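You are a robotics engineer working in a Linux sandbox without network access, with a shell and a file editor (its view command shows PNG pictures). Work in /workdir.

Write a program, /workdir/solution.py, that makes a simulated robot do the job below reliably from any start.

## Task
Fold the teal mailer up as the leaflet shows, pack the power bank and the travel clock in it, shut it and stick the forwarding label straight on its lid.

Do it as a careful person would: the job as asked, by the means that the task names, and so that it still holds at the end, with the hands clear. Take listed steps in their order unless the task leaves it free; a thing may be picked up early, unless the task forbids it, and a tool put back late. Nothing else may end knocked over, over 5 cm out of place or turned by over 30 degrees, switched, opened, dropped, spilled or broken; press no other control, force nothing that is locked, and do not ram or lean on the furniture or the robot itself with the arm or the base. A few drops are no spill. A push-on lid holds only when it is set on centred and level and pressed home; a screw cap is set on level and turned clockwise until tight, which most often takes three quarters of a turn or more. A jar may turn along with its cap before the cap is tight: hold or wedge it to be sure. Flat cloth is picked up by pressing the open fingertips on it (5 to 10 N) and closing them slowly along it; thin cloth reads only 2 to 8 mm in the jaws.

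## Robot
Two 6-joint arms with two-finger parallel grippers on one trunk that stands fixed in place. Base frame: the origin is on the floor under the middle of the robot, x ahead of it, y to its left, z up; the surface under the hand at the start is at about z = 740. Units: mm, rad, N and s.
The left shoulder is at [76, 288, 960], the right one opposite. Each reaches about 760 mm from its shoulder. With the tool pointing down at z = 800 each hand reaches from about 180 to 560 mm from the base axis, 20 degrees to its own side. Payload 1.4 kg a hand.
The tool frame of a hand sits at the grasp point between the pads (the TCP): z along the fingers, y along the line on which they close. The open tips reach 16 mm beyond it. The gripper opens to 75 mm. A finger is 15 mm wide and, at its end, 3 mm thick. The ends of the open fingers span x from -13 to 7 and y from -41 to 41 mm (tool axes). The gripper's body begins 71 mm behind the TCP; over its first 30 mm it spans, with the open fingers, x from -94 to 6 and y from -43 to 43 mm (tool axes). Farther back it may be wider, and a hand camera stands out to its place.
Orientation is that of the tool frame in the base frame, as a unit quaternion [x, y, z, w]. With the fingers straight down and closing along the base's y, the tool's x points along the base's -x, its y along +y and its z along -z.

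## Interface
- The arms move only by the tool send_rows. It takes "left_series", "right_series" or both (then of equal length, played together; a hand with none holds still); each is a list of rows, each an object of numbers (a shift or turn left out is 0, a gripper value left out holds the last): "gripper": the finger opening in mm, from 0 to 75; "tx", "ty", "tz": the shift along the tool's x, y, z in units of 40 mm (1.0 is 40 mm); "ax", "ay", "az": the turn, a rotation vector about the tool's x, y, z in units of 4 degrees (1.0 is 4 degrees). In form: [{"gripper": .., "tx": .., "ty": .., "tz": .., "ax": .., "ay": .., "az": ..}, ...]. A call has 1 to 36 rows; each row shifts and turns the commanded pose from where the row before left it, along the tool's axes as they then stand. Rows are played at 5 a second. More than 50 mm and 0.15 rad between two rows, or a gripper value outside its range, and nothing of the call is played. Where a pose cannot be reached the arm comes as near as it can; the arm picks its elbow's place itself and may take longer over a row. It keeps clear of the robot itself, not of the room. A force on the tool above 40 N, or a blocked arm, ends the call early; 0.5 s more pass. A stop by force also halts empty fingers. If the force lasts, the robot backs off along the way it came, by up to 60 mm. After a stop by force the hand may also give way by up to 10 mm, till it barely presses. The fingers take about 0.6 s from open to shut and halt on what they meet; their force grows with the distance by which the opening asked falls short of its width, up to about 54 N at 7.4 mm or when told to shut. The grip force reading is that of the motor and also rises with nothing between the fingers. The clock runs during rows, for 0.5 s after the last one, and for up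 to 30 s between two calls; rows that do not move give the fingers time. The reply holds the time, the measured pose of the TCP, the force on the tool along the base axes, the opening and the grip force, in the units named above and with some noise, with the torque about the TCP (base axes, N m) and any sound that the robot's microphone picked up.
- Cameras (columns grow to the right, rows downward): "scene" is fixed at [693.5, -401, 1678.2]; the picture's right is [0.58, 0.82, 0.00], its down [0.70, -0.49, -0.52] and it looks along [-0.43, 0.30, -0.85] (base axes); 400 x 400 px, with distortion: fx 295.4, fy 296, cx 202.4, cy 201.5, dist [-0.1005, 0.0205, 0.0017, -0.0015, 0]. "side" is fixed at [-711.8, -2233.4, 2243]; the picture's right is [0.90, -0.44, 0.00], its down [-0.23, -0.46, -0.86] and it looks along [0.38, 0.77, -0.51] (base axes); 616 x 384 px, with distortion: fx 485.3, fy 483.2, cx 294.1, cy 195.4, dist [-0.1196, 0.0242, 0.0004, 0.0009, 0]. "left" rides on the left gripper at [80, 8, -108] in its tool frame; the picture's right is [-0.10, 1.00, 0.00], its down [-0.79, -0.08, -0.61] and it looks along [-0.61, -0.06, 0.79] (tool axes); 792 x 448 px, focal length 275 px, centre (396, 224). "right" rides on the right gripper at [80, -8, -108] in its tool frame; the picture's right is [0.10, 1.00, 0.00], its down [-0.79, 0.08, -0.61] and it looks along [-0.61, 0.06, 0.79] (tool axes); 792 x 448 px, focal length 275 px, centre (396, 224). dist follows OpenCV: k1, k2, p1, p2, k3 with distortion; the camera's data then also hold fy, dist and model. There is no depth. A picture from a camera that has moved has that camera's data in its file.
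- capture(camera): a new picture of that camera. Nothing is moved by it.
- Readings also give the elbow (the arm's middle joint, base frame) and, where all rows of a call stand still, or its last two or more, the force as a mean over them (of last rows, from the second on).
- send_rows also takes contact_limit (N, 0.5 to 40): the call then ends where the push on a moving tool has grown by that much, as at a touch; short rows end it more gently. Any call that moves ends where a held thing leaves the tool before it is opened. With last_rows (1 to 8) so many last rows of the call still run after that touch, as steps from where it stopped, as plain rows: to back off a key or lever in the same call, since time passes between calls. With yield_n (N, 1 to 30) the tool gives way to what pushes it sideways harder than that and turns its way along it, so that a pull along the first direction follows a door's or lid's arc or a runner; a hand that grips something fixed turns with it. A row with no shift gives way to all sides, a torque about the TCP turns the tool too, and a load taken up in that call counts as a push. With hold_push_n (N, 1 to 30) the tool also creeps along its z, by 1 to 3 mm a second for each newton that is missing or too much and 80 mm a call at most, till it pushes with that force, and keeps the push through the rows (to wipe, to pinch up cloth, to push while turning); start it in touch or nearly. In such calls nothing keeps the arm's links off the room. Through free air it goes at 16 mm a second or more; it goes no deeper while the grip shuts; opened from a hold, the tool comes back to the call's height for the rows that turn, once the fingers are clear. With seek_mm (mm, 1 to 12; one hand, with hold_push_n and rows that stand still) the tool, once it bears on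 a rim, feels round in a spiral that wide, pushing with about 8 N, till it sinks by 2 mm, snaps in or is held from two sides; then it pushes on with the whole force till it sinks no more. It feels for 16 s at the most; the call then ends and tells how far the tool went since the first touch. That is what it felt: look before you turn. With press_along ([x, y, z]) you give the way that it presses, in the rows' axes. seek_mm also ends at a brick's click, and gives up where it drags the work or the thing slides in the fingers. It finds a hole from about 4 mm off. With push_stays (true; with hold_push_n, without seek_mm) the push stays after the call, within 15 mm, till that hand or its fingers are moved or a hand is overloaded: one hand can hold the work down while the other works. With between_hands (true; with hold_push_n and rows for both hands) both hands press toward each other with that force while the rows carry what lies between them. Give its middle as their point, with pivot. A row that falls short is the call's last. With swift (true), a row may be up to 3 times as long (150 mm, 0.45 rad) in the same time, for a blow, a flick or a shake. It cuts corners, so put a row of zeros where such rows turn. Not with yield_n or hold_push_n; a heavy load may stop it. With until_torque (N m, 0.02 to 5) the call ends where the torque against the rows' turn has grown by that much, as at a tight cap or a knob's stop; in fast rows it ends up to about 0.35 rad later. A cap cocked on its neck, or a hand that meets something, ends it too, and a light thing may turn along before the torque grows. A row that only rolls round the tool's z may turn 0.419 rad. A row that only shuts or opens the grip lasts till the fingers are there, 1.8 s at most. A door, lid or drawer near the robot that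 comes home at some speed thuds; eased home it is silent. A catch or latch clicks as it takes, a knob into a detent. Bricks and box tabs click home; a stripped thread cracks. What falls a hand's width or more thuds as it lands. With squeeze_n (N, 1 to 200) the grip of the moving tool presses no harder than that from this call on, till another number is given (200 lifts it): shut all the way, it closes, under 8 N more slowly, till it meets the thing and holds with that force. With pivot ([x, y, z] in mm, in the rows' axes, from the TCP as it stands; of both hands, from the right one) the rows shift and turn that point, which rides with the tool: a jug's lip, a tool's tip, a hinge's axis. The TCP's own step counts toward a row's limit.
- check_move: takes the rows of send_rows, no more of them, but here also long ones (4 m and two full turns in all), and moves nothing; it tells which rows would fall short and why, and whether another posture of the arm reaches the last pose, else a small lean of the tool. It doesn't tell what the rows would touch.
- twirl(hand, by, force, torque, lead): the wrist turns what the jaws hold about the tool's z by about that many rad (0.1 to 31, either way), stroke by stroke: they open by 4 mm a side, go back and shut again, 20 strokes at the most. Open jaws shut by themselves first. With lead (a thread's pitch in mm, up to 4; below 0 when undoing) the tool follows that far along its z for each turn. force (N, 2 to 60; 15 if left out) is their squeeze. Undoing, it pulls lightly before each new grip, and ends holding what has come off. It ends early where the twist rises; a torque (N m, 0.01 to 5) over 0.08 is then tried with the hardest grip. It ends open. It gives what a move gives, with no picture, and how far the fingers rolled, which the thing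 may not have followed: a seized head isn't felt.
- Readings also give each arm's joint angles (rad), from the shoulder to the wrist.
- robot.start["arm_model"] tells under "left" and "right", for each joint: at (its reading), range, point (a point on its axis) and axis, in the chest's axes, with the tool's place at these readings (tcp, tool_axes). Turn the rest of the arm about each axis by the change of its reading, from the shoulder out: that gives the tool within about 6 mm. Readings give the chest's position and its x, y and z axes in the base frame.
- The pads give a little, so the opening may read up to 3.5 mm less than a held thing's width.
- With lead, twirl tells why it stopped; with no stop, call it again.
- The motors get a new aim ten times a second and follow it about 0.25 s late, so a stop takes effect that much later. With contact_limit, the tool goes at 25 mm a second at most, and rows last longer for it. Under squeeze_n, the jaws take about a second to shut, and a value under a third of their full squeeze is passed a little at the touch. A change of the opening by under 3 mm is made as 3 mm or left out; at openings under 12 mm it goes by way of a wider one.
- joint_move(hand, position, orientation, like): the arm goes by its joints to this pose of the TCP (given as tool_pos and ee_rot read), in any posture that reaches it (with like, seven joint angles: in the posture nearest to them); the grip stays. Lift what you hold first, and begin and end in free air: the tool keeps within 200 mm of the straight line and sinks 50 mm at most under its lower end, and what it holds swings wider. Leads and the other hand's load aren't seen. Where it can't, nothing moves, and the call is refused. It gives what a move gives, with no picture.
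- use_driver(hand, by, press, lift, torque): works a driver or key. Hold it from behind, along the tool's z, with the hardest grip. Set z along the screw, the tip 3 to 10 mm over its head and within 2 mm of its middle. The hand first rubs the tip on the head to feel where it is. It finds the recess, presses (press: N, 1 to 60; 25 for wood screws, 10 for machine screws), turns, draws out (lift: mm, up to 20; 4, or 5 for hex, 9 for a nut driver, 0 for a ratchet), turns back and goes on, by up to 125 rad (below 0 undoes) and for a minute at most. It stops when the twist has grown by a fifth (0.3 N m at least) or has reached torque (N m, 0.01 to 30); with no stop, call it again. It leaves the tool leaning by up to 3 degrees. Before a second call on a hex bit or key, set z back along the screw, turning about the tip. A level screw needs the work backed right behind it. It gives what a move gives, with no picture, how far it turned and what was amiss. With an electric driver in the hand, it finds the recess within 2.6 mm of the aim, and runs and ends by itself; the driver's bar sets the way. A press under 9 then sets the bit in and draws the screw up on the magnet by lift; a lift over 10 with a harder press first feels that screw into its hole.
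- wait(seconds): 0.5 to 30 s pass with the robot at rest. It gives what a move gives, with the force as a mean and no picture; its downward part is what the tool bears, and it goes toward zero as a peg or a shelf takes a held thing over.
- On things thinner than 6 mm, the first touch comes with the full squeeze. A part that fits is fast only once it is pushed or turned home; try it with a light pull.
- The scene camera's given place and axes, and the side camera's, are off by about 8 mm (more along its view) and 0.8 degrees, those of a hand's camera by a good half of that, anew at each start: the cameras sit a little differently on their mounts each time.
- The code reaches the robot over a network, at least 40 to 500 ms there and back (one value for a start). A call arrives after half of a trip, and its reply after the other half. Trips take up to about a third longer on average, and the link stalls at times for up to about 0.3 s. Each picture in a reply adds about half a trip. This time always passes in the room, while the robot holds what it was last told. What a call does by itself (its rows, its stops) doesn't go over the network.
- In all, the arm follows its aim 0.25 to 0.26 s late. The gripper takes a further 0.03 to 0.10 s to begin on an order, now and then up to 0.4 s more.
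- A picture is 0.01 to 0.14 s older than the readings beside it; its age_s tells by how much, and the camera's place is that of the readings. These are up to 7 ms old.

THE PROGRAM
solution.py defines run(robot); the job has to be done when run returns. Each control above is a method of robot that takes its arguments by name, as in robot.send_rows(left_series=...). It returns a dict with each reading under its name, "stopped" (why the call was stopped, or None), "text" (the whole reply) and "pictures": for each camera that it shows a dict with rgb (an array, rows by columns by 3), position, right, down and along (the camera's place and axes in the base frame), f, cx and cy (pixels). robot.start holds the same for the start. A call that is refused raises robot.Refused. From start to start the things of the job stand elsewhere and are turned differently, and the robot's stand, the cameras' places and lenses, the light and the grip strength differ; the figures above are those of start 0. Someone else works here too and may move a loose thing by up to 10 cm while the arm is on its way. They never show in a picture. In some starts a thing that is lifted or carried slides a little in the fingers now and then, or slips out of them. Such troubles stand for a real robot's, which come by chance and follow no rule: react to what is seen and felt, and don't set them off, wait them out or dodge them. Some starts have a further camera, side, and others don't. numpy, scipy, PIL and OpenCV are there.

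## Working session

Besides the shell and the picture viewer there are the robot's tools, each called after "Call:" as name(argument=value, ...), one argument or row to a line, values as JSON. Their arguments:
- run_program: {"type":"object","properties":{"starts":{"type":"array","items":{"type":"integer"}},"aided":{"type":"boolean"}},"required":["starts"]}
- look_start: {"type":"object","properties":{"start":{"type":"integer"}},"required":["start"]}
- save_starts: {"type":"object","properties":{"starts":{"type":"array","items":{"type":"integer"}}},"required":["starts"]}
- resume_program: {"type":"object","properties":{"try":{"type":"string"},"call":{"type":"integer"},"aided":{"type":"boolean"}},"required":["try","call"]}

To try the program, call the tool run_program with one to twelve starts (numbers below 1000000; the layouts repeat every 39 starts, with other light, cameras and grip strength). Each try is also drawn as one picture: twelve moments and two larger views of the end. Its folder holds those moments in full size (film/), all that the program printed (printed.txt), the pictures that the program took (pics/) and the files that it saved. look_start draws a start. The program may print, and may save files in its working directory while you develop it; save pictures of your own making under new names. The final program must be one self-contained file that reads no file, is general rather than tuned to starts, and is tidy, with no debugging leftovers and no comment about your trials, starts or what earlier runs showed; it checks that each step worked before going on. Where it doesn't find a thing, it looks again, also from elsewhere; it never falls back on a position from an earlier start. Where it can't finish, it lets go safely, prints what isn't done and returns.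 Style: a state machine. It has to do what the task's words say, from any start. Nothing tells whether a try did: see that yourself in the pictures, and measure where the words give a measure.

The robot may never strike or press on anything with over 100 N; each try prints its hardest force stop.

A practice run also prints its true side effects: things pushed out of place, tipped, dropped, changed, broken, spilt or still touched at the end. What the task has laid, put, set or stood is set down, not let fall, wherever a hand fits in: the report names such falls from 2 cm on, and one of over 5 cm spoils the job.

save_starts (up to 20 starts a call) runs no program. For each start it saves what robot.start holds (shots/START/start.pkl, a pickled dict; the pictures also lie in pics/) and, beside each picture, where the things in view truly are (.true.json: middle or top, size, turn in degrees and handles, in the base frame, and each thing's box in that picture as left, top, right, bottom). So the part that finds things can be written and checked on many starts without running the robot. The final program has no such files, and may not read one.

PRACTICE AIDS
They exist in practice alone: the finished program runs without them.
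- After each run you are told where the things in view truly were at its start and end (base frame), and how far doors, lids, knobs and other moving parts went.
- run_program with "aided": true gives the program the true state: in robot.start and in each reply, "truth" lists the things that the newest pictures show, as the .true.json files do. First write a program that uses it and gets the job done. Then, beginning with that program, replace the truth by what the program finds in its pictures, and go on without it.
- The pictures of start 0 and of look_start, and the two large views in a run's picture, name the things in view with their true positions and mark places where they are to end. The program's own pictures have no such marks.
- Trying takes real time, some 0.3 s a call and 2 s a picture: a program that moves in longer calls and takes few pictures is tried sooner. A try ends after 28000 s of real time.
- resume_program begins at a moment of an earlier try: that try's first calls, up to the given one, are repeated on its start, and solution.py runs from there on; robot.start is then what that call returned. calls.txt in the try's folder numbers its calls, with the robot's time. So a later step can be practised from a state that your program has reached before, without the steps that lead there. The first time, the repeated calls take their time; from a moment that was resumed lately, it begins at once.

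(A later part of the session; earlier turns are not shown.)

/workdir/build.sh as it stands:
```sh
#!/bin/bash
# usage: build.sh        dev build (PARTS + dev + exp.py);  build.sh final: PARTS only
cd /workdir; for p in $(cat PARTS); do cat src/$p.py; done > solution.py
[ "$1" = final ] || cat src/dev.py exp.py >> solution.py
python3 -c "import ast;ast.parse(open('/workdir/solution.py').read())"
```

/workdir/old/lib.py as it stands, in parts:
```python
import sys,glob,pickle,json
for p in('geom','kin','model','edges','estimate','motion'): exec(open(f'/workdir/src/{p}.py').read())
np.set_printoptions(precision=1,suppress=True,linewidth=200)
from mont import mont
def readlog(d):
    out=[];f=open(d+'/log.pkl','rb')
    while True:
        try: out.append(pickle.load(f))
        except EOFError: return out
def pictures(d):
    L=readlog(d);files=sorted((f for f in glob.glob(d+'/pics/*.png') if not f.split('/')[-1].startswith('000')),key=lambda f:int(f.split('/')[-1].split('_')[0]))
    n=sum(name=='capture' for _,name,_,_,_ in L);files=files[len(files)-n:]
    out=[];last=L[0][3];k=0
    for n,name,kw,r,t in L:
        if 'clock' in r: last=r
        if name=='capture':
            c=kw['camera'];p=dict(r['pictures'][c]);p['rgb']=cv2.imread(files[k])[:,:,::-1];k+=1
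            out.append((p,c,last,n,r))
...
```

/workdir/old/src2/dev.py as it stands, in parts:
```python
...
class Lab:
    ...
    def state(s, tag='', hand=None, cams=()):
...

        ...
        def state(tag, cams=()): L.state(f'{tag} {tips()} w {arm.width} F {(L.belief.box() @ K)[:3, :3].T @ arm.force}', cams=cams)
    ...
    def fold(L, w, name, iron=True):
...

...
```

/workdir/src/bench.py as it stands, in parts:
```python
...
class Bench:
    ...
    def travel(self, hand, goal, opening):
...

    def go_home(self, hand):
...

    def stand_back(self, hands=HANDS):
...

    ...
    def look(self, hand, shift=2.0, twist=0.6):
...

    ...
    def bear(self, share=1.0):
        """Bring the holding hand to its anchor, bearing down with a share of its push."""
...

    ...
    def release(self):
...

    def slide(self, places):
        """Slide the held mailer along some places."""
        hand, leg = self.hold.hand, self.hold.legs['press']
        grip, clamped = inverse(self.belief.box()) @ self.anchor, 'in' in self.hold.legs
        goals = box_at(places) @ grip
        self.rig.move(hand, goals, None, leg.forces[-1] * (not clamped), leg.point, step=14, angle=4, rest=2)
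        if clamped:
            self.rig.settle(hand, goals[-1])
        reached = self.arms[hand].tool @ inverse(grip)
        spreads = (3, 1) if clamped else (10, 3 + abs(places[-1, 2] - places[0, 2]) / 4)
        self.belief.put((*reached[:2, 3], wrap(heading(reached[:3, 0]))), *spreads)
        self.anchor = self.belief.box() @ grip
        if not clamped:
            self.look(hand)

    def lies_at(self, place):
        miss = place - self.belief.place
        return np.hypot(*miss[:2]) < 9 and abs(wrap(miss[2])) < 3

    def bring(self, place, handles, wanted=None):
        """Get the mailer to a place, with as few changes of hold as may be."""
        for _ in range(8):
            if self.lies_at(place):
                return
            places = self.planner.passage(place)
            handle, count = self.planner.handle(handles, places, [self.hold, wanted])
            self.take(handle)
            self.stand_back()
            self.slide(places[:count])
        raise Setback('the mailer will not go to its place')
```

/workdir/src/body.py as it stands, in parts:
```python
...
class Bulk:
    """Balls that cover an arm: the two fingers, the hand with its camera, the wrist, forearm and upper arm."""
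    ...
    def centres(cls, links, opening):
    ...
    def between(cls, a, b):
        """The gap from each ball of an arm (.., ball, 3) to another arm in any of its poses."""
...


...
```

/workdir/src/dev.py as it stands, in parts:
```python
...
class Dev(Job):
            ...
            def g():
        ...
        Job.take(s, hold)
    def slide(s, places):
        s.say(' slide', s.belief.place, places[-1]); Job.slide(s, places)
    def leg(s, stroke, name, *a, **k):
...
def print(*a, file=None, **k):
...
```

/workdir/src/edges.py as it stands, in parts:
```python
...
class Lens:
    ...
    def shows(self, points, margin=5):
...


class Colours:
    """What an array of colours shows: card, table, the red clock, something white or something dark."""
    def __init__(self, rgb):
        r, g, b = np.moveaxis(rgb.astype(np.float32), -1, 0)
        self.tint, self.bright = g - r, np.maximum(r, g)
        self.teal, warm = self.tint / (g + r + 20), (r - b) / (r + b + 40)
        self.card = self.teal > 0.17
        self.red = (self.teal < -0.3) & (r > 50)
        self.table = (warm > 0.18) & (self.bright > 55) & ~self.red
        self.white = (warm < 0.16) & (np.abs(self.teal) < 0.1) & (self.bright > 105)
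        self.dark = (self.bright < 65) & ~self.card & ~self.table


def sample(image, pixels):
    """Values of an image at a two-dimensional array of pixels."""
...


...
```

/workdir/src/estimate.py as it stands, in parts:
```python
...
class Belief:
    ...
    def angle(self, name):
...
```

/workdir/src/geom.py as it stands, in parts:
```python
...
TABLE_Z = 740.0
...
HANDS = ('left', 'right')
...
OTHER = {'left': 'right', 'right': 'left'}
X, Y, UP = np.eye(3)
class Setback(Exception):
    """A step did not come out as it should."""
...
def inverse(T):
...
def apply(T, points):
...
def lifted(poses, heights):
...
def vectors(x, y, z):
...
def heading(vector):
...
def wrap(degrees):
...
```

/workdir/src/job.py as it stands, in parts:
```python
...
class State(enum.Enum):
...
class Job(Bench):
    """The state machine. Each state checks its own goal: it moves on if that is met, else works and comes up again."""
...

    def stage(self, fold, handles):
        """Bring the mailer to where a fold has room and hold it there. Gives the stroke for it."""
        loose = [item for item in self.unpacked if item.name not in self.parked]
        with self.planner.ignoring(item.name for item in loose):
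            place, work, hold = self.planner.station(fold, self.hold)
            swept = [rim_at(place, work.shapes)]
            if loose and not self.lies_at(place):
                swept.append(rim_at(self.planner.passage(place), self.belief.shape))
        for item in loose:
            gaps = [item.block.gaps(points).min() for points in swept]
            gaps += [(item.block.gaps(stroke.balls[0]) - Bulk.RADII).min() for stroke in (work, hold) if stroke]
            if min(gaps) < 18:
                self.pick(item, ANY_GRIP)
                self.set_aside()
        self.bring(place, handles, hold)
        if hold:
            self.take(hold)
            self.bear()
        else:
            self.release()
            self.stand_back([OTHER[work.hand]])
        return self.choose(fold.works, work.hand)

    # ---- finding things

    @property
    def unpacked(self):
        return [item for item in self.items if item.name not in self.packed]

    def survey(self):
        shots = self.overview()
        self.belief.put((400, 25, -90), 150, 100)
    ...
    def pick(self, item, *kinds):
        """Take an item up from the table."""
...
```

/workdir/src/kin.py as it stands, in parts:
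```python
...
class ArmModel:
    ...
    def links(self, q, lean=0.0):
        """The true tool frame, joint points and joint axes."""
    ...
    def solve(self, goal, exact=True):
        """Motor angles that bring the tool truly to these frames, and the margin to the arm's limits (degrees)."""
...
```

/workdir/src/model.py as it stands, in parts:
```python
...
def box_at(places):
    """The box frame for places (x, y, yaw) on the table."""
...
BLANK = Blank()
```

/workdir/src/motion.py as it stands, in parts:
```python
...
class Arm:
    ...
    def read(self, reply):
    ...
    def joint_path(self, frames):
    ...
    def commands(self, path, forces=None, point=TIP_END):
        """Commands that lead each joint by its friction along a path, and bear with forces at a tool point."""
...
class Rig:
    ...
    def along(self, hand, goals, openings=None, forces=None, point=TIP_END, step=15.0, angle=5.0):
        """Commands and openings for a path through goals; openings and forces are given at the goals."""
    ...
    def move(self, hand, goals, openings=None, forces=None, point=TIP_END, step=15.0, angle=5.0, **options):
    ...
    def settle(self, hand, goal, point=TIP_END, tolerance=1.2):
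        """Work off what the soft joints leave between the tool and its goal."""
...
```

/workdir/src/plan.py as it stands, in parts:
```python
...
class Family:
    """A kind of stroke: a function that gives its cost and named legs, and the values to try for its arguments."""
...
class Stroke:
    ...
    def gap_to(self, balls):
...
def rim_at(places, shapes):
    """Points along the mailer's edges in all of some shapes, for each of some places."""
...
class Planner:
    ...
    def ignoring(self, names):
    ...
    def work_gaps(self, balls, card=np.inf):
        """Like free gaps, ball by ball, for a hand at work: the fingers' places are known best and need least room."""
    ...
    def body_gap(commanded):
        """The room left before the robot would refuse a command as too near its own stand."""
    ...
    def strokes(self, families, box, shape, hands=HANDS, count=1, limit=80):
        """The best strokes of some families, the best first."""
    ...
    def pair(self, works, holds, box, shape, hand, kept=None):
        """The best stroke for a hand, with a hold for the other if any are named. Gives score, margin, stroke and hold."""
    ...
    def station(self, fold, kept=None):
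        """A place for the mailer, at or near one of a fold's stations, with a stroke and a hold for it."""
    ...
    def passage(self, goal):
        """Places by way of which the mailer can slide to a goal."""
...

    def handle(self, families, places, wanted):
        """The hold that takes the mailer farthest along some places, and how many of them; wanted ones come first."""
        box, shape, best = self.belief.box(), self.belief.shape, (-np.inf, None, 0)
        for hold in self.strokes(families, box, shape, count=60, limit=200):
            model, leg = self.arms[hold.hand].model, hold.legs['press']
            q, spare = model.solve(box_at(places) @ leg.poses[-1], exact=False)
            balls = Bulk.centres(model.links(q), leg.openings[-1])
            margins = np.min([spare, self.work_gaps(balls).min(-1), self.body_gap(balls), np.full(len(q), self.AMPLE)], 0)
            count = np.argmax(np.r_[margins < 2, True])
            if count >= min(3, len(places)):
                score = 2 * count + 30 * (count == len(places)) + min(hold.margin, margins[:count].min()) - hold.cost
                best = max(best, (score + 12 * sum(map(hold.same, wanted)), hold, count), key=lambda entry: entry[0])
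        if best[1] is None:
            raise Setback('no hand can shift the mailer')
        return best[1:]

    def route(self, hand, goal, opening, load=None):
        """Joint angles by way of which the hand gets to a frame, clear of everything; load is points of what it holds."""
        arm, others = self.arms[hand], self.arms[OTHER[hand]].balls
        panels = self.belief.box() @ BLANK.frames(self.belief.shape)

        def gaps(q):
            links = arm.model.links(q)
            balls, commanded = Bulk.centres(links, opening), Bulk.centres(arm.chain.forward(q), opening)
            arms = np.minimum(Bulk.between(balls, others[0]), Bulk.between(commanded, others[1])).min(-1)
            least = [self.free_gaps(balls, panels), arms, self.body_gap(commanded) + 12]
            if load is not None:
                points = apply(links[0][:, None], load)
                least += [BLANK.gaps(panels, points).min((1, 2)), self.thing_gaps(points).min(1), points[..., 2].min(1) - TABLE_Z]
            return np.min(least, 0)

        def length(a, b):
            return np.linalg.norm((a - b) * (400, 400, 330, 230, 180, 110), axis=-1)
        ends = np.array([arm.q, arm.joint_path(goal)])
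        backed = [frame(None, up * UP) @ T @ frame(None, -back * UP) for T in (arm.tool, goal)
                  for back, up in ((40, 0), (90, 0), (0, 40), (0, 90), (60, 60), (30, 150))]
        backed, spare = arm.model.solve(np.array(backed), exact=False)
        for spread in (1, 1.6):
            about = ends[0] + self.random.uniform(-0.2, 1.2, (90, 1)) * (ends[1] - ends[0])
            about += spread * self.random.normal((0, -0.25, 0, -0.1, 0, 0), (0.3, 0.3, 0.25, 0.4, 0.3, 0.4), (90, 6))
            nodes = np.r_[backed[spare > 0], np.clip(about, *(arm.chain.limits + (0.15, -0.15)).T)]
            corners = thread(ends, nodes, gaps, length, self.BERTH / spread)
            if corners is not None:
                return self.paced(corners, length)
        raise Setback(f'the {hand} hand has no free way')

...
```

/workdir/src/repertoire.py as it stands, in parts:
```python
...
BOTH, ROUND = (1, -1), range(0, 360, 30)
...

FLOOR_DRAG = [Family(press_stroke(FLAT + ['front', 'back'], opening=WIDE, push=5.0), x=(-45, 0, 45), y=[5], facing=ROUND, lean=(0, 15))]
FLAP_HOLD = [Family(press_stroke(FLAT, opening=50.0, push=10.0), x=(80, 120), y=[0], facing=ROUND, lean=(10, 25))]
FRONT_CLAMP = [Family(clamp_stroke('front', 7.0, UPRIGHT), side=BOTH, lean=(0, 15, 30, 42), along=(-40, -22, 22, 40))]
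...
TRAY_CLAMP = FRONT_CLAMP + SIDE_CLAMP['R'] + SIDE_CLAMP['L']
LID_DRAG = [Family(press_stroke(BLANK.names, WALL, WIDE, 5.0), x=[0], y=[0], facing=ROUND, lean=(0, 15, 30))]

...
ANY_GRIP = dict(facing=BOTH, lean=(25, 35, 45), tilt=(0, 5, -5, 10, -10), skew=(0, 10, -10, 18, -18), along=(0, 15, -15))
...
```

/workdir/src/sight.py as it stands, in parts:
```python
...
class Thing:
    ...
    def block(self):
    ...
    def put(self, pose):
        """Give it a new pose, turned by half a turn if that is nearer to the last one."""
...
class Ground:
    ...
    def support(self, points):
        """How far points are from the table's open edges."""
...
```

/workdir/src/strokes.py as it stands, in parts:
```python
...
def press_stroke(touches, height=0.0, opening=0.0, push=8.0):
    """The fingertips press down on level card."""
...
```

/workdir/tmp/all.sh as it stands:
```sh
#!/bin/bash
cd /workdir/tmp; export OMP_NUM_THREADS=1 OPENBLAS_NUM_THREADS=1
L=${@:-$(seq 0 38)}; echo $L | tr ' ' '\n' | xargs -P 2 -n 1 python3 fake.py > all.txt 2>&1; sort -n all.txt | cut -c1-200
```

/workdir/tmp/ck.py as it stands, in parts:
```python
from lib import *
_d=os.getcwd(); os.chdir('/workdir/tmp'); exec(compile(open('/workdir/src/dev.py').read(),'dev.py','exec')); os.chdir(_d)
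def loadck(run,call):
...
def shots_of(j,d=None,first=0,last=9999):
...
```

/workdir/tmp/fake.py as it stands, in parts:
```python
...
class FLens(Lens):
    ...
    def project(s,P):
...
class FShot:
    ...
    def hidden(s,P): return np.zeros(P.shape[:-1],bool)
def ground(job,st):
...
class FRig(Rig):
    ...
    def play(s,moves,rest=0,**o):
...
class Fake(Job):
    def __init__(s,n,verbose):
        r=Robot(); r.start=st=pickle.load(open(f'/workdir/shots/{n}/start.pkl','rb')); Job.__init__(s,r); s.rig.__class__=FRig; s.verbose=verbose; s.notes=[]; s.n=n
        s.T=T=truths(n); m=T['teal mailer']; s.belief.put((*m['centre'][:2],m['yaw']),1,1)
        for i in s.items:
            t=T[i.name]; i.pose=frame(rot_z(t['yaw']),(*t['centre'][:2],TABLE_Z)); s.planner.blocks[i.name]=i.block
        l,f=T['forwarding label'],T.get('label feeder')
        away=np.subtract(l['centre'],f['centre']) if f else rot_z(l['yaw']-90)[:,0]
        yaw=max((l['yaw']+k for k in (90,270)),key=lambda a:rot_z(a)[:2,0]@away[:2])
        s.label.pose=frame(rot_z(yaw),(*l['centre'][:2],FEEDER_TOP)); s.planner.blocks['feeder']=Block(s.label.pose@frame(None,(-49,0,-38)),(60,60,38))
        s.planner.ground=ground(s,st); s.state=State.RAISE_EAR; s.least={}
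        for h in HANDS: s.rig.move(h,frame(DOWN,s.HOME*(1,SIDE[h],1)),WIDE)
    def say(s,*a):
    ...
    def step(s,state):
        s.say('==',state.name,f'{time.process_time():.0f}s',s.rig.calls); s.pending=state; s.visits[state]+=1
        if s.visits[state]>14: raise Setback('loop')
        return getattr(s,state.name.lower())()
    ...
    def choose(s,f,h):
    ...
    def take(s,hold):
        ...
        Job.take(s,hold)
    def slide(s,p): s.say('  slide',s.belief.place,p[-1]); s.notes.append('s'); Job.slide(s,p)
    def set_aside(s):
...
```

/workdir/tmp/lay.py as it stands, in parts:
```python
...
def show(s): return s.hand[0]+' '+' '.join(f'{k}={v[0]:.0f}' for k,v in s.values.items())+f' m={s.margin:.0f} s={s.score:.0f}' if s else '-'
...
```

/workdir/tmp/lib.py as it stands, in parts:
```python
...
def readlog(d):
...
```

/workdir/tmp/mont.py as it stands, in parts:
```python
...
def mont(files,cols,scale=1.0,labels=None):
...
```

View /workdir/tmp/a.png

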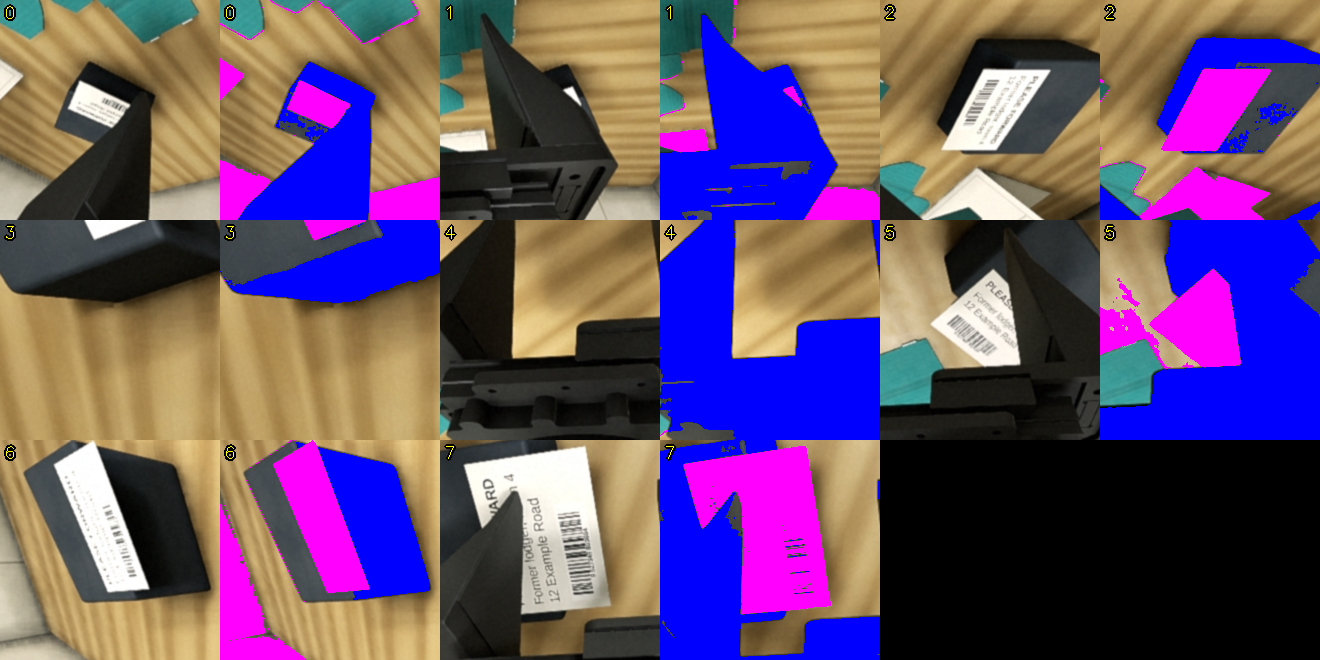

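```bash
cd /workdir; cat > tmp/ed.py <<'EOF'
def sub(path, a, b, count=1):
    path='/workdir/src/'+path+'.py'; s = open(path).read(); assert a in s, (path, a); open(path, 'w').write(s.replace(a, b, count))
def swap(path, start, end, new):
    path='/workdir/src/'+path+'.py'; s = open(path).read(); i=s.index(start); j=s.index(end,i+len(start)) if end else len(s); open(path,'w').write(s[:i]+new+s[j:])
EOF
cd tmp; python3 - <<'EOF'
from ed import *
sub('edges','(self.bright < 65) & ~self.card & ~self.table','(self.bright < 100) & ~self.card & ~self.table & ~self.red')
swap('plan','    def handle(self','    def route(', '''    def reach(self, hold, places):
        """Along how many of some places a hold can take the mailer, with what margin, and the arm's balls on the way."""
        model, leg = self.arms[hold.hand].model, hold.legs['press']
        q, spare = model.solve(box_at(places) @ leg.poses[-1], exact=False)
        balls = Bulk.centres(model.links(q), leg.openings[-1])
        margins = np.min([spare, self.work_gaps(balls).min(-1), self.body_gap(balls)], 0)
        count = np.argmax(np.r_[margins < 2, True])
        return count, margins[:count].min(initial=min(hold.margin, self.AMPLE)), balls

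    def handle(self, families, places, wanted):
        """The hold that takes the mailer farthest along some places, and how many of them; wanted ones come first."""
        best = -np.inf, None, 0
        for hold in self.strokes(families, self.belief.box(), self.belief.shape, count=60, limit=200):
            count, margin, _ = self.reach(hold, places)
            if count >= min(3, len(places)):
                score = 2 * count + 30 * (count == len(places)) + margin - hold.cost + 12 * sum(map(hold.same, wanted))
                best = max(best, (score, hold, count), key=lambda entry: entry[0])
        if best[1] is None:
            raise Setback('no hand can shift the mailer')
        return best[1:]

    def draggers(self, families, places, most=95.0):
        """Two fingertip holds, well apart, that take the flat mailer farthest along some places, and how many of them."""
        box, options = self.belief.box(), {hand: [] for hand in HANDS}
        for family, hand in itertools.product(families, HANDS):
            for hold in self.strokes([family], box, self.belief.shape, [hand], count=4, limit=8):
                leg = hold.legs['press']
                track = apply(np.r_[[box], box_at(places)], apply(leg.poses[-1], leg.point))
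                way = np.cumsum(np.linalg.norm(np.diff(track, axis=0), axis=1))
                count, margin, balls = self.reach(hold, places[(way < most) & (self.ground.support(track[1:]) > 15)])
                options[hand].append((count, margin - hold.cost, track[0], balls, hold))
        pairs = [(3 * min(a[0], b[0]) + min(a[1], b[1]) + 0.1 * min(np.linalg.norm(a[2] - b[2]), 260), a, b)
                 for a, b in itertools.product(*options.values()) if min(a[0], b[0]) and np.linalg.norm(a[2] - b[2]) > 170]
        for _, a, b in sorted(pairs, key=lambda pair: -pair[0])[:150]:
            count = min(a[0], b[0])
            if a[4].gap_to(b[4].balls[:, -1]) > 30 and min(Bulk.between(a[3][i], b[3][i]).min() for i in (count // 2, count - 1)) > 30:
                return (a[4], b[4]), count
        raise Setback('the hands cannot drag the mailer')

''')
swap('repertoire',"FLOOR_DRAG =","FLAP_HOLD",'''DRAGS = [Family(press_stroke(BLANK.names, push=6.0), x=[x], y=[y], facing=ROUND, lean=(5, 20))
         for x, y in ((-180, 0), (-120, 0), (-45, 0), (45, 0), (120, 0), (180, 0), (0, -20), (-40, 90), (40, 90), (-45, 175), (45, 175), (0, 245))]
''')
swap('repertoire',"LID_DRAG =","\nRAISE_EAR","")
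swap('bench','    def slide(self',None,'''    def lies_at(self, place):
        miss = place - self.belief.place
        return np.hypot(*miss[:2]) < 9 and abs(wrap(miss[2])) < 3

    def carry(self, place, handles, wanted):
        """Slide the mailer toward a place by one of its walls, as far as one hold can."""
        places = self.planner.passage(place)
        hold, count = self.planner.handle(handles, places, [self.hold, wanted])
        self.take(hold)
        self.stand_back()
        grip = inverse(self.belief.box()) @ self.anchor
        goals = box_at(places[:count]) @ grip
        self.rig.move(hold.hand, goals, step=14, angle=4, rest=2)
        self.rig.settle(hold.hand, goals[-1])
        reached = self.arms[hold.hand].tool @ inverse(grip)
        self.belief.put((*reached[:2, 3], heading(reached[:3, 0])), 3, 1)
        self.anchor = self.belief.box() @ grip

    def drag(self, place, friction=0.6, slip=0.2):
        """Drag the flat mailer toward a place under two fingertips, one stretch of the way."""
        self.release()
        start, places = self.belief.place, self.planner.passage(place)
        holds, count = self.planner.draggers(DRAGS, places)
        for hold in holds:
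            if hold.gap_to(self.arms[OTHER[hold.hand]].balls) < 30:
                self.go_home(OTHER[hold.hand])
            self.travel(hold.hand, self.belief.box() @ hold.legs['near'].poses[0], 0)
        self.look(holds[0].hand)
        if not self.lies_at(start):
            return
        start, places = self.belief.place, places[:count]
        track = np.concatenate([np.linspace(a, b, 4)[1:] for a, b in zip([start, *places], places)])
        track, presses, pulls = start + (1 + slip) * (track - start), {}, {}
        for hold in holds:
            leg, arm = hold.legs['press'], self.arms[hold.hand]
            poses = box_at(np.r_[[start], track]) @ leg.poses[-1]
            steps = np.diff(apply(poses, leg.point), axis=0)
            forces = leg.forces[-1] - friction * leg.forces[-1, 2] * steps / np.maximum(np.linalg.norm(steps, axis=1, keepdims=True), 1.5)
            presses[hold.hand] = self.rig.along(hold.hand, self.belief.box() @ np.r_[hold.legs['near'].poses[1:], leg.poses],
                                                0, np.r_[[0 * UP], leg.forces], leg.point)
            pulls[hold.hand] = arm.joint_path(poses[1:]), forces, leg.point
        self.rig.play(presses, rest=1)
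        self.belief.put(places[-1], 14, 5)
        self.rig.play({hand: (self.arms[hand].commands(*pull), None) for hand, pull in pulls.items()}, rest=2)
        self.rig.play({hand: self.rig.along(hand, lifted(arm.tool, [3, 12, 50])) for hand, arm in self.arms.items()}, rest=2)
        self.look(holds[0].hand)
''')
swap('job','    def stage(self','    # ---- finding','''    def site(self, fold):
        """A place with room for a fold, a stroke and a hold for it; items that are in the way are set aside."""
        loose = [item for item in self.unpacked if item.name not in self.parked]
        with self.planner.ignoring(item.name for item in loose):
            place, work, hold = self.planner.station(fold, self.hold)
            swept = [rim_at(place, work.shapes)]
            if loose and not self.lies_at(place):
                swept.append(rim_at(self.planner.passage(place), self.belief.shape))
        for item in loose:
            gaps = [item.block.gaps(points).min() for points in swept]
            gaps += [(item.block.gaps(stroke.balls[0]) - Bulk.RADII).min() for stroke in (work, hold) if stroke]
            if min(gaps) < 18:
                self.pick(item, ANY_GRIP)
                self.set_aside()
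        return place, work, hold

    def stage(self, fold):
        """Bring the mailer to where a fold has room and hold it there. Gives the stroke for it."""
        place, work, hold = self.site(fold)
        for _ in range(12):
            if self.lies_at(place):
                break
            if self.belief.angle('front') > 70:
                self.carry(place, TRAY_CLAMP if len(self.rolled) == 2 else FRONT_CLAMP, hold)
            else:
                self.drag(place)
                place, work, hold = self.site(fold)
        else:
            raise Setback('the mailer will not go to its place')
        if hold:
            self.take(hold)
            self.bear()
        else:
            self.release()
            self.stand_back([OTHER[work.hand]])
        return self.choose(fold.works, work.hand)

''')
import re
s=open('/workdir/src/job.py').read()
s=re.sub(r', (FLOOR_DRAG|FRONT_CLAMP|TRAY_CLAMP|LID_DRAG)\)',')',s); open('/workdir/src/job.py','w').write(s)
sub('dev','''    def slide(s, places):
        s.say(' slide', s.belief.place, places[-1]); Job.slide(s, places)''','''    def carry(s, place, *a):
        b = s.belief.place; Job.carry(s, place, *a); s.say(' carry', b, place, s.belief.place)
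    def drag(s, place):
        s.say(' drag', s.belief.place, place); Job.drag(s, place)''')
s=open('fake.py').read()
s=s.replace("    def slide(s,p): s.say('  slide',s.belief.place,p[-1]); s.notes.append('s'); Job.slide(s,p)","""    def carry(s,p,*a): b=s.belief.place; s.notes.append('s'); Job.carry(s,p,*a); s.say('  carry',b,p,s.belief.place)
    def drag(s,p): b=s.belief.place; s.notes.append('d'); Job.drag(s,p); s.say('  drag',b,p,s.belief.place)""")
s=s.replace("        if s.visits[state]>14","        if state.name==os.environ.get('STOP'): return State.DONE\n        if s.visits[state]>14")
open('fake.py','w').write(s)
EOF
grep -n "stage(" ../src/job.py; STOP=FOLD_BACK ./all.sh
```

```text
81:    def stage(self, fold):
173:        stroke = self.stage(RAISE_EAR)
211:        stroke = self.stage(RAISE_FRONT)
221:        stroke = self.stage(FOLD_FRONT)
230:        stroke = self.stage(FOLD_BACK)
248:                stroke = self.stage(fold)
264:                stroke = self.stage(ROLL[end])
410:        stroke = self.stage(Fold([self.slot_for(item)], [], PACKING_PLACE))
426:        stroke = self.stage(BEND_TUCK)
436:                stroke = self.stage(CURL[end])
453:            self.take(self.stage(PRESS_LID))
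458:        stroke = self.stage(SHUT)
483:        self.stage(self.laying(grip))
511:        stroke = self.stage(self.laying(self.loads['left'].stroke))
0 6s calls 64+15 rows 839 {'P': 1, 'd': 3, 't': 1} {} 
1 4s calls 69+15 rows 733 {'P': 2, 'd': 2, 't': 1} {} 
2 4s calls 69+15 rows 776 {'P': 2, 'd': 2, 't': 1} {} 
3 4s calls 69+15 rows 766 {'P': 2, 'd': 2, 't': 1} {} 
4 4s calls 69+15 rows 732 {'P': 2, 'd': 2, 't': 1} {} 
5 3s calls 64+13 rows 659 {'t': 1, 'P': 2, 'd': 1} {} 
6 3s calls 49+11 rows 610 {'d': 2, 't': 1} {} 
7 10s calls 80+19 rows 956 {'P': 2, 'd': 4, 't': 1} {} 
8 5s calls 81+19 rows 1046 {'P': 2, 'd': 4, 't': 1} {} 
9 3s calls 49+11 rows 580 {'d': 2, 't': 1} {} 
10 6s calls 66+17 rows 981 {'d': 5, 't': 1} {} 
11 5s calls 64+15 rows 764 {'P': 1, 'd': 3, 't': 1} {} 
12 6s calls 69+17 rows 852 {'P': 1, 'd': 4, 't': 1} {} 
13 4s calls 59+13 rows 667 {'P': 1, 'd': 2, 't': 1} {} 
14 5s calls 75+17 rows 900 {'P': 2, 'd': 3, 't': 1} {} 
15 5s calls 70+17 rows 893 {'P': 1, 'd': 4, 't': 1} {} 
16 3s calls 59+13 rows 680 {'P': 1, 'd': 2, 't': 1} {} 
17 1s calls 2+0 rows 27 {} {} RAISE_EAR: the travel clock is out of reach raise_ear stage site pick grasp grasp
18 5s calls 64+15 rows 799 {'P': 1, 'd': 3, 't': 1} {} 
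19 5s calls 74+17 rows 882 {'P': 2, 'd': 3, 't': 1} {} 
20 5s calls 69+15 rows 760 {'P': 2, 'd': 2, 't': 1} {} 
21 6s calls 75+17 rows 937 {'P': 2, 'd': 3, 't': 1} {} 
22 8s calls 79+19 rows 1010 {'P': 2, 'd': 4, 't': 1} {} 
23 1s calls 2+0 rows 31 {} {} RAISE_EAR: the mailer has no free way raise_ear stage site passage
24 3s calls 65+13 rows 656 {'P': 2, 'd': 1, 't': 1} {} 
25 4s calls 69+15 rows 749 {'P': 2, 'd': 2, 't': 1} {} 
26 7s calls 85+21 rows 1055 {'P': 2, 'd': 5, 't': 1} {} 
27 3s calls 59+13 rows 684 {'P': 1, 'd': 2, 't': 1} {} 
28 4s calls 59+13 rows 693 {'P': 1, 'd': 2, 't': 1} {} 
29 7s calls 69+17 rows 845 {'P': 1, 'd': 4, 't': 1} {'RAISE_FRONT': 3.4} 
30 3s calls 64+13 rows 677 {'P': 2, 'd': 1, 't': 1} {} 
31 4s calls 70+15 rows 799 {'P': 2, 'd': 2, 't': 1} {} 
32 5s calls 74+17 rows 848 {'P': 2, 'd': 3, 't': 1} {} 
33 4s calls 64+13 rows 660 {'P': 2, 'd': 1, 't': 1} {} 
34 5s calls 59+13 rows 719 {'P': 1, 'd': 2, 't': 1} {} 
35 11s calls 87+21 rows 1154 {'P': 2, 'd': 5, 't': 1} {} 
36 4s calls 59+13 rows 676 {'P': 1, 'd': 2, 't': 1} {} 
37 0s calls 2+0 rows 30 {} {} RAISE_EAR: the power bank is out of reach raise_ear stage site pick grasp grasp
38 6s calls 69+15 rows 747 {'P': 2, 'd': 2, 't': 1} {} 
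```

```bash
cd /workdir; echo "STOP=[]; Dev.SPY=True" > exp.py; ./build.sh
```

```text
(no output)
```

Call:
run_program(
  starts=[6,24],
  aided=true,
)

```text
start 6: the program ran to its end; ended at 99 s after 34 calls; force stops 0; side effects: none; picture: runs/099_start6/film.png
truly, at the start (base frame, mm): teal mailer middle [368.0, -40.0, 741.0], turned -69.0 degrees; power bank middle [574.0, -422.0, 748.0], turned 136.0 degrees; teal mailer inside top [372.0, -38.0, 743.0], turned -69.0 degrees; travel clock middle [410.0, -395.0, 749.0], turned -167.0 degrees; forwarding label middle [415.0, 307.0, 815.0], turned -52.0 degrees; teal mailer left front ear middle [248.0, 31.0, 741.0], turned to -0.0 degrees (shut 90.0, open 0.0); teal mailer left outer wall middle [325.0, 72.0, 741.0], turned to -0.0 degrees (shut 90.0, open 0.0); teal mailer left wall top middle [312.0, 105.0, 741.0], turned to -0.0 degrees (shut 90.0, open 0.0); teal mailer left inner wall middle [300.0, 137.0, 741.0], turned to 0.0 degrees (shut 90.0, open 0.0); teal mailer front wall middle [287.0, -71.0, 741.0], turned to 0.0 degrees (shut 90.0, open 0.0); teal mailer left back ear middle [409.0, 94.0, 741.0], turned to 0.0 degrees (shut 90.0, open 0.0); teal mailer back wall middle [451.0, -8.0, 741.0], turned to -0.0 degrees (shut 90.0, open 0.0); teal mailer left lid wing middle [495.0, 117.0, 741.0], turned to 0.0 degrees (shut 90.0, open 0.0); teal mailer right front ear middle [328.0, -174.0, 741.0], turned to -0.0 degrees (shut 90.0, open 0.0); teal mailer right outer wall middle [412.0, -151.0, 741.0], turned to -0.0 degrees (shut 90.0, open 0.0); teal mailer lid middle [531.0, 24.0, 741.0], turned to 0.0 degrees (shut 90.0, open 0.0)
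truly, at the end (base frame, mm): teal mailer middle [368.0, -40.0, 741.0], turned -69.0 degrees; power bank middle [574.0, -422.0, 748.0], turned 136.0 degrees; teal mailer inside top [372.0, -38.0, 743.0], turned -69.0 degrees; travel clock middle [410.0, -395.0, 749.0], turned -167.0 degrees; forwarding label middle [415.0, 307.0, 815.0], turned -52.0 degrees; teal mailer left outer wall middle [325.0, 72.0, 741.0], turned to -0.0 degrees (shut 90.0, open 0.0); teal mailer left back ear middle [409.0, 94.0, 741.0], turned to 0.0 degrees (shut 90.0, open 0.0); teal mailer left wall top middle [312.0, 105.0, 741.0], turned to -0.0 degrees (shut 90.0, open 0.0); teal mailer left inner wall middle [300.0, 137.0, 741.0], turned to 0.0 degrees (shut 90.0, open 0.0); teal mailer back wall middle [451.0, -8.0, 741.0], turned to -0.0 degrees (shut 90.0, open 0.0); teal mailer left front ear middle [248.0, 31.0, 741.0], turned to -0.0 degrees (shut 90.0, open 0.0); teal mailer front wall middle [287.0, -71.0, 741.0], turned to 0.0 degrees (shut 90.0, open 0.0); teal mailer left lid wing middle [495.0, 117.0, 741.0], turned to 0.0 degrees (shut 90.0, open 0.0); teal mailer lid middle [531.0, 24.0, 741.0], turned to 0.0 degrees (shut 90.0, open 0.0); teal mailer right back ear middle [489.0, -111.0, 741.0], turned to -0.0 degrees (shut 90.0, open 0.0); teal mailer right outer wall middle [412.0, -151.0, 741.0], turned to -0.0 degrees (shut 90.0, open 0.0)
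truly, parts that move: teal mailer left front ear turns from 90 (shut) to 0 (open) degrees: -0 at the start, -0 to -0 on the way, -0 at the end; teal mailer left outer wall turns from 90 (shut) to 0 (open) degrees: -0 at the start, -0 to -0 on the way, -0 at the end; teal mailer left wall top turns from 90 (shut) to 0 (open) degrees: -0 at the start, -0 to -0 on the way, -0 at the end; teal mailer left inner wall turns from 90 (shut) to 0 (open) degrees: 0 at the start, 0 to 0 on the way, 0 at the end; teal mailer front wall turns from 90 (shut) to 0 (open) degrees: 0 at the start, 0 to 0 on the way, 0 at the end; teal mailer left back ear turns from 90 (shut) to 0 (open) degrees: 0 at the start, 0 to 0 on the way, 0 at the end; teal mailer back wall turns from 90 (shut) to 0 (open) degrees: -0 at the start, -0 to -0 on the way, -0 at the end; teal mailer left lid wing turns from 90 (shut) to 0 (open) degrees: 0 at the start, 0 to 0 on the way, 0 at the end

start 24: the program ran to its end; ended at 225 s after 95 calls; force stops 1, the hardest at 40 N; side effects: parcel is still touched; picture: runs/099_start24/film.png
truly, at the start (base frame, mm): teal mailer middle [384.0, -31.0, 741.0], turned -106.0 degrees; power bank middle [515.0, -336.0, 748.0], turned -32.0 degrees; teal mailer inside top [388.0, -32.0, 743.0], turned -106.0 degrees; travel clock middle [399.0, -296.0, 749.0], turned 58.0 degrees; forwarding label middle [595.0, 299.0, 815.0], turned -96.0 degrees; teal mailer right wall top middle [340.0, -179.0, 741.0], turned to -0.0 degrees (shut 90.0, open 0.0); teal mailer right inner wall middle [330.0, -212.0, 741.0], turned to 0.0 degrees (shut 90.0, open 0.0); teal mailer left front ear middle [332.0, 99.0, 741.0], turned to -0.0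 degrees (shut 90.0, open 0.0); teal mailer right outer wall middle [350.0, -146.0, 741.0], turned to -0.0 degrees (shut 90.0, open 0.0); teal mailer front wall middle [300.0, -6.0, 741.0], turned to 0.0 degrees (shut 90.0, open 0.0); teal mailer left outer wall middle [418.0, 84.0, 741.0], turned to -0.0 degrees (shut 90.0, open 0.0); teal mailer right back ear middle [436.0, -161.0, 741.0], turned to -0.0 degrees (shut 90.0, open 0.0); teal mailer right front ear middle [270.0, -112.0, 741.0], turned to -0.0 degrees (shut 90.0, open 0.0); teal mailer left wall top middle [428.0, 118.0, 741.0], turned to -0.0 degrees (shut 90.0, open 0.0); teal mailer left inner wall middle [437.0, 151.0, 741.0], turned to 0.0 degrees (shut 90.0, open 0.0); teal mailer left back ear middle [498.0, 50.0, 741.0], turned to 0.0 degrees (shut 90.0, open 0.0)
truly, at the end (base frame, mm): teal mailer middle [383.0, -31.0, 741.0], turned -107.0 degrees; power bank middle [515.0, -336.0, 748.0], turned -32.0 degrees; teal mailer inside top [387.0, -32.0, 743.0], turned -107.0 degrees; travel clock middle [387.0, -462.0, 749.0], turned 64.0 degrees; forwarding label middle [595.0, 299.0, 815.0], turned -96.0 degrees; teal mailer right outer wall middle [349.0, -145.0, 742.0], turned to 0.3 degrees (shut 90.0, open 0.0); teal mailer right wall top middle [339.0, -179.0, 742.0], turned to 0.0 degrees (shut 90.0, open 0.0); teal mailer right front ear middle [269.0, -111.0, 742.0], turned to 0.0 degrees (shut 90.0, open 0.0); teal mailer right back ear middle [434.0, -161.0, 742.0], turned to 0.1 degrees (shut 90.0, open 0.0); teal mailer right inner wall middle [329.0, -212.0, 742.0], turned to 0.0 degrees (shut 90.0, open 0.0); teal mailer front wall middle [300.0, -5.0, 742.0], turned to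 0.6 degrees (shut 90.0, open 0.0); teal mailer back wall middle [468.0, -56.0, 742.0], turned to 0.0 degrees (shut 90.0, open 0.0); teal mailer right lid wing middle [522.0, -177.0, 742.0], turned to 0.0 degrees (shut 90.0, open 0.0); teal mailer lid middle [550.0, -81.0, 742.0], turned to -0.0 degrees (shut 90.0, open 0.0); teal mailer left outer wall middle [418.0, 84.0, 742.0], turned to 0.2 degrees (shut 90.0, open 0.0); teal mailer left front ear middle [332.0, 99.0, 749.0], turned to 16.8 degrees (shut 90.0, open 0.0)
truly, parts that move: teal mailer right wall top turns from 90 (shut) to 0 (open) degrees: -0 at the start, -0 to -0 on the way, 0 at the end; teal mailer right inner wall turns from 90 (shut) to 0 (open) degrees: 0 at the start, 0 to 0 on the way, 0 at the end; teal mailer left front ear turns from 90 (shut) to 0 (open) degrees: -0 at the start, -0 to 50.5 on the way, 16.8 at the end; teal mailer right outer wall turns from 90 (shut) to 0 (open) degrees: -0 at the start, -0 to 0.3 on the way, 0.3 at the end; teal mailer front wall turns from 90 (shut) to 0 (open) degrees: 0 at the start, 0 to 0.6 on the way, 0.6 at the end; teal mailer left outer wall turns from 90 (shut) to 0 (open) degrees: -0 at the start, -0 to 0.2 on the way, 0.2 at the end; teal mailer right back ear turns from 90 (shut) to 0 (open) degrees: -0 at the start, -0 to 0.1 on the way, 0.1 at the end; teal mailer right front ear turns from 90 (shut) to 0 (open) degrees: -0 at the start, -0 to -0 on the way, 0 at the end
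```

```bash
cd /workdir; cat > show.sh <<'EOF'
#!/bin/bash
# show.sh [lines] [run] [start] [width]: dev.txt without the survey's looks
cd /workdir/runs; r=${2:-$(ls -d [0-9]* | tail -1 | cut -d_ -f1)}; [ "$r" = . ] && r=$(ls -d [0-9]* | tail -1 | cut -d_ -f1)
for d in ${r}_start${3:-*}; do echo "#### $d"; awk '/== SURVEY/{s=1} /== RAISE/{s=0} !(s&&(/look/&&!/NO/||/thing/||/ground/))' $d/dev.txt | sed -E 's/ +/ /g; s/\.0([],\ ])/\1/g; s/\. / /g; s/\.\]/]/g; s/\[ /[/g' | cut -c1-${4:-200} | tail -${1:-60}; done; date
EOF
chmod +x show.sh; ./show.sh 70
```

```text
#### 099_start24
0 == SURVEY cpu 1 clock 0
33 == RAISE_EAR cpu 8 clock 105
35 spot travel clock [419 -292.4] 58 [399, -296, 749] 58.0
38 spot travel clock [418.7 -292.4] 59 [399, -296, 749] 58.0
41 spy in [250.7 90.4 2.1] w 75 F [-1.8 -0.3 2 ] [384, -31, 741] -106 0 
45 stroke r skew=0 facing=1 lean=25 tilt=0 along=0 m=19
48 spy in [412.5 128.7 4.2] w 53.6 F [0.3 0.2 3.6] [384, -31, 741] -106 0 
51 stroke l side=1 lean=10 along=78 m=12
53 look l 256 0.93 [400.1 -29.5 -105.5] d[16 1 0]
58 spy press [-105.8 -76.4 0.2] w 75 F [0.8 0.8 11.5] [384, -31, 741] -106 0 
60 spy shut [-104.2 -76.4 -0.3] w 66.6 F [-4.2 -3.2 18.3] [384, -30, 742] -107 0 
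66 spy open [-113.8 -76.7 11 ] w 74.6 F [0.6 3 14.2] [384, -28, 742] -107 0 feL=6
68 look l 243 0.96 [401.5 -26.8 -106 ] d[17 1 1] feL=9
68 == RAISE_EAR cpu 10 clock 176
68 stroke l side=1 lean=10 along=78 m=12
70 look l 258 0.93 [400.2 -26.5 -106.2] d[16 1 1] feL=8
76 spy press [-105.1 -74.4 0.3] w 74.9 F [2.7 1.2 12 ] [384, -28, 742] -107 0 feL=6
78 spy shut [-104 -74.7 0.2] w 67.8 F [-4 -2.2 17.9] [384, -27, 742] -107 0 feL=6
84 spy open [-116.8 -75.9 12.1] w 74.4 F [-0.2 2.7 14.9] [384, -30, 742] -107 0 feL=17
86 look l 243 0.97 [401.1 -28.7 -106 ] d[18 2 1] feL=20
86 == RAISE_EAR cpu 10 clock 205
86 == RAISE_FRONT cpu 10 clock 205
86 take r x=80 y=0 facing=150 lean=10 m=17
89 look r 193 0.96 [401.5 -28.1 -106.4] d[18 3 1] feL=20
 !! 94 stopped in row 4 (right hand): the force on the tool passed its limit at 40 N (the readings are from after the stop); the commanded pose is now the me
94 XX a move ended early: stopped in row 4 (right hand): the force on the tool passed its limit at 40 N (the readings are from after the stop); the commanded pose is now the measured one raise_front:2
95 spy at trouble [383, -31, 741] -107 0 feL=17
95 == RECOVER cpu 11 clock 224
95 end cpu 11 clock 224
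#### 099_start6
0 == SURVEY cpu 1 clock 0
33 == RAISE_EAR cpu 9 clock 94
33 XX there is no place with room for the next fold raise_ear:2295 stage:2205 site:2191 station:1343
34 spy at trouble [368, -40, 741] -69 0 
34 == RECOVER cpu 12 clock 94
34 end cpu 12 clock 94
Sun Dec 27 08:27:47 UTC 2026
```

```bash
cd /workdir/tmp; cat > rd.py <<'EOF'
from lib import *
d=glob.glob(f'/workdir/runs/{sys.argv[1]}*')[0]; a,b=map(int,sys.argv[2:4])
for n,name,kw,r,t in readlog(d):
    if a<=n<=b and name=='send_rows':
        for h in HANDS:
            if h+'_series' in kw:
                rows=kw[h+'_series']; sh=40*np.array([[x['tx'],x['ty'],x['tz']] for x in rows])
                print(n,h[0],len(rows),'sum',sh.sum(0),'pos',np.array(r[h+'_tool_pos']),'F',np.array(r[h+'_contact_force']),'w',r[h+'_grip_width'],{k:v for k,v in kw.items() if 'series' not in k})
EOF
python3 rd.py 099_start24 90 94; cat > d2.py <<'EOF'
from ck import *
ims=[]
for a in sys.argv[1:]:
    run,call=a.split(':'); j=loadck(run,call); g=j.planner.ground; print(g.near,g.right,j.belief.place)
    S=shots_of(j,last=9); cells=np.moveaxis(np.indices((300,520)),0,-1)*3.+g.CORNER; P=vectors(cells[...,0],cells[...,1],TABLE_Z)
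    im=np.zeros((300,520,3),np.uint8); got=np.zeros((300,520),bool)
    for s in S.values():
        seen=apply(inverse(s.camera),P); ok=s.lens.shows(seen)&~s.hidden(seen); c=sample(s.image,s.lens.project(seen)); t=Colours(c).table
        put=ok&(t|~got); im[put]=c[put]; got|=ok&t
    free=cv2.resize((g.room>0).astype(np.uint8),None,fx=2,fy=2,interpolation=0); im=im[...,::-1].copy()
    cv2.drawContours(im,cv2.findContours(free,cv2.RETR_LIST,1)[0],-1,(255,0,255),1); ims.append(im[::-1,::-1].copy())
cv2.imwrite('a.png',mont(ims,2,1.2,sys.argv[1:]))
EOF
python3 d2.py 099_start6:33 099_start24:33 097:47 096:34
```

```text
90 r 5 sum [12.1 -4.7 41.4] pos [ 358.4 -119.9  770.7] F [ 0.6 -0.4  2.1] w 49.6 {}
91 r 3 sum [-9.6  6.1 -1.5] pos [ 361.1 -120.9  769.2] F [-2.1 -1.5  0.4] w 49.6 {}
92 r 3 sum [ -0.2   8.1 -16. ] pos [ 363.  -118.3  770.5] F [ 0.3 -0.6 -2.4] w 49.6 {}
93 r 3 sum [  3.4 -13.8   4.1] pos [ 361.2 -119.7  770.7] F [ 3.5  2.1 -2.2] w 49.6 {}
94 r 5 sum [  8.2 -16.4  45.6] pos [ 357.1 -121.9  758.5] F [ 0.3 -0.3  2.9] w 49.4 {}
```

View /workdir/tmp/a.png

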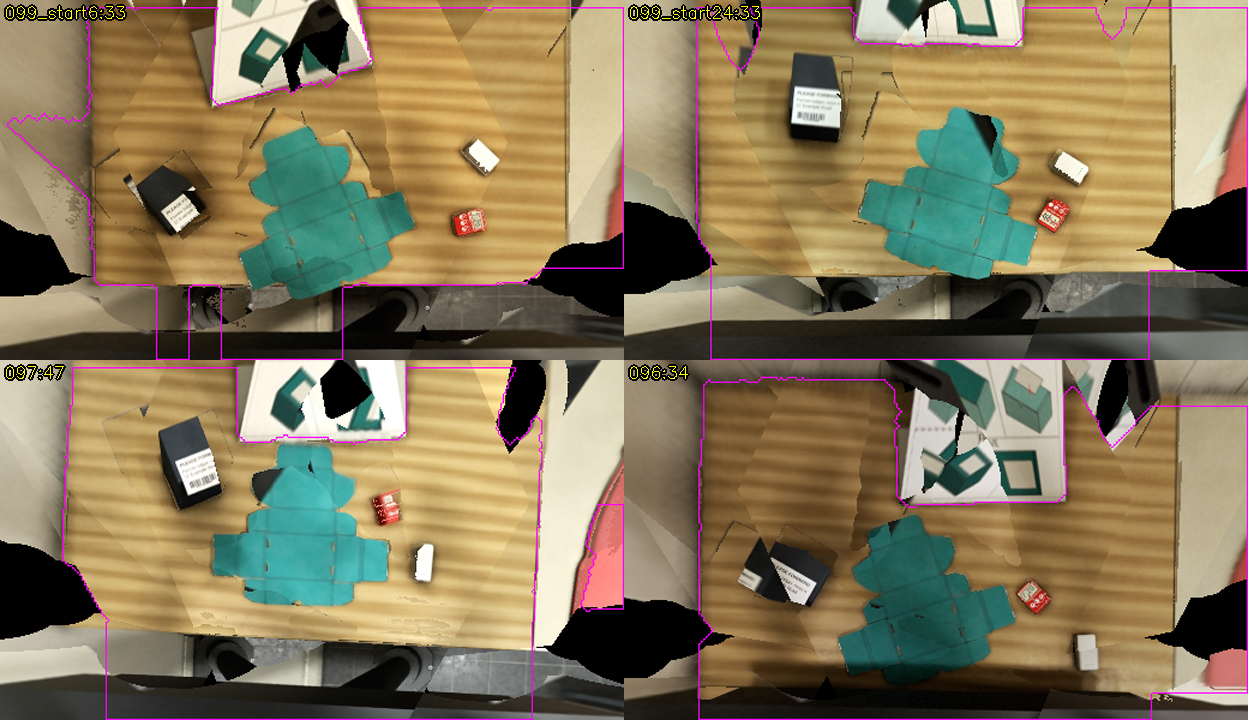

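```bash
cd /workdir; sed -n '/def pinch/,/def bite/p' old/src2/dev.py; for r in 046 047 059 060; do grep -h -A9 -m1 "pressed" runs/${r}_start34/dev.txt | cut -c1-230; echo; done | head -50; grep -n "pinch(" runs/04[4-9]_start34/solution.py runs/060*/solution.py | grep -v def | cut -c1-250
```

```text
    def pinch(L, name, roll, leans, alongs, push=14, squeeze=8, gap=5, hands=HANDS):
        st = L.choose(Family(pinch_stroke(name, push, None, gap, 0.15), side=(1, -1), lean=leans, roll=[roll], along=alongs), hands=hands); h = st.hand; arm = L.arms[h]
        side = st.values['side'][0]; lean = st.values['lean'][0]; K = BLANK.crease(name, L.belief.shape)
        def tips(): return ' '.join(str(apply(inverse(L.belief.box() @ K) @ arm.tool, fingertip(lean, s * side * arm.width / 2))) for s in (-1, 1))
        def state(tag, cams=()): L.state(f'{tag} {tips()} w {arm.width} F {(L.belief.box() @ K)[:3, :3].T @ arm.force}', cams=cams)
        near = st.legs['near']; L.travel(h, L.belief.box() @ near.poses[0], WIDE); L.look(h, 1, .3)
        L.leg(st, 'near', part=slice(1, 2), rest=2); L.rig.settle(h, L.belief.box() @ near.poses[1], near.point)
        L.leg(st, 'press', rest=2)
        L.leg(st, 'shut', openings=54, squeeze_n=squeeze, rest=3); state('shut')
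        try:
            L.leg(st, 'roll', part=slice(0, 3), openings=54, angle=7); state('top', [h])
            L.leg(st, 'roll', part=slice(3, 5), openings=54, angle=7); state('back', [h])
            L.leg(st, 'open', rest=2)
        except Setback as e: L.say(e); L.rig.grip(h, WIDE)
        L.leg(st, 'leave', squeeze_n=200); L.look(h, 2, .5); state('done')
        return h

    def bite(L, w, name):




runs/044_start34/solution.py:1460:    h = L.pinch('front_earL', 35, (10,), (76,)); L.save('ear1')
```

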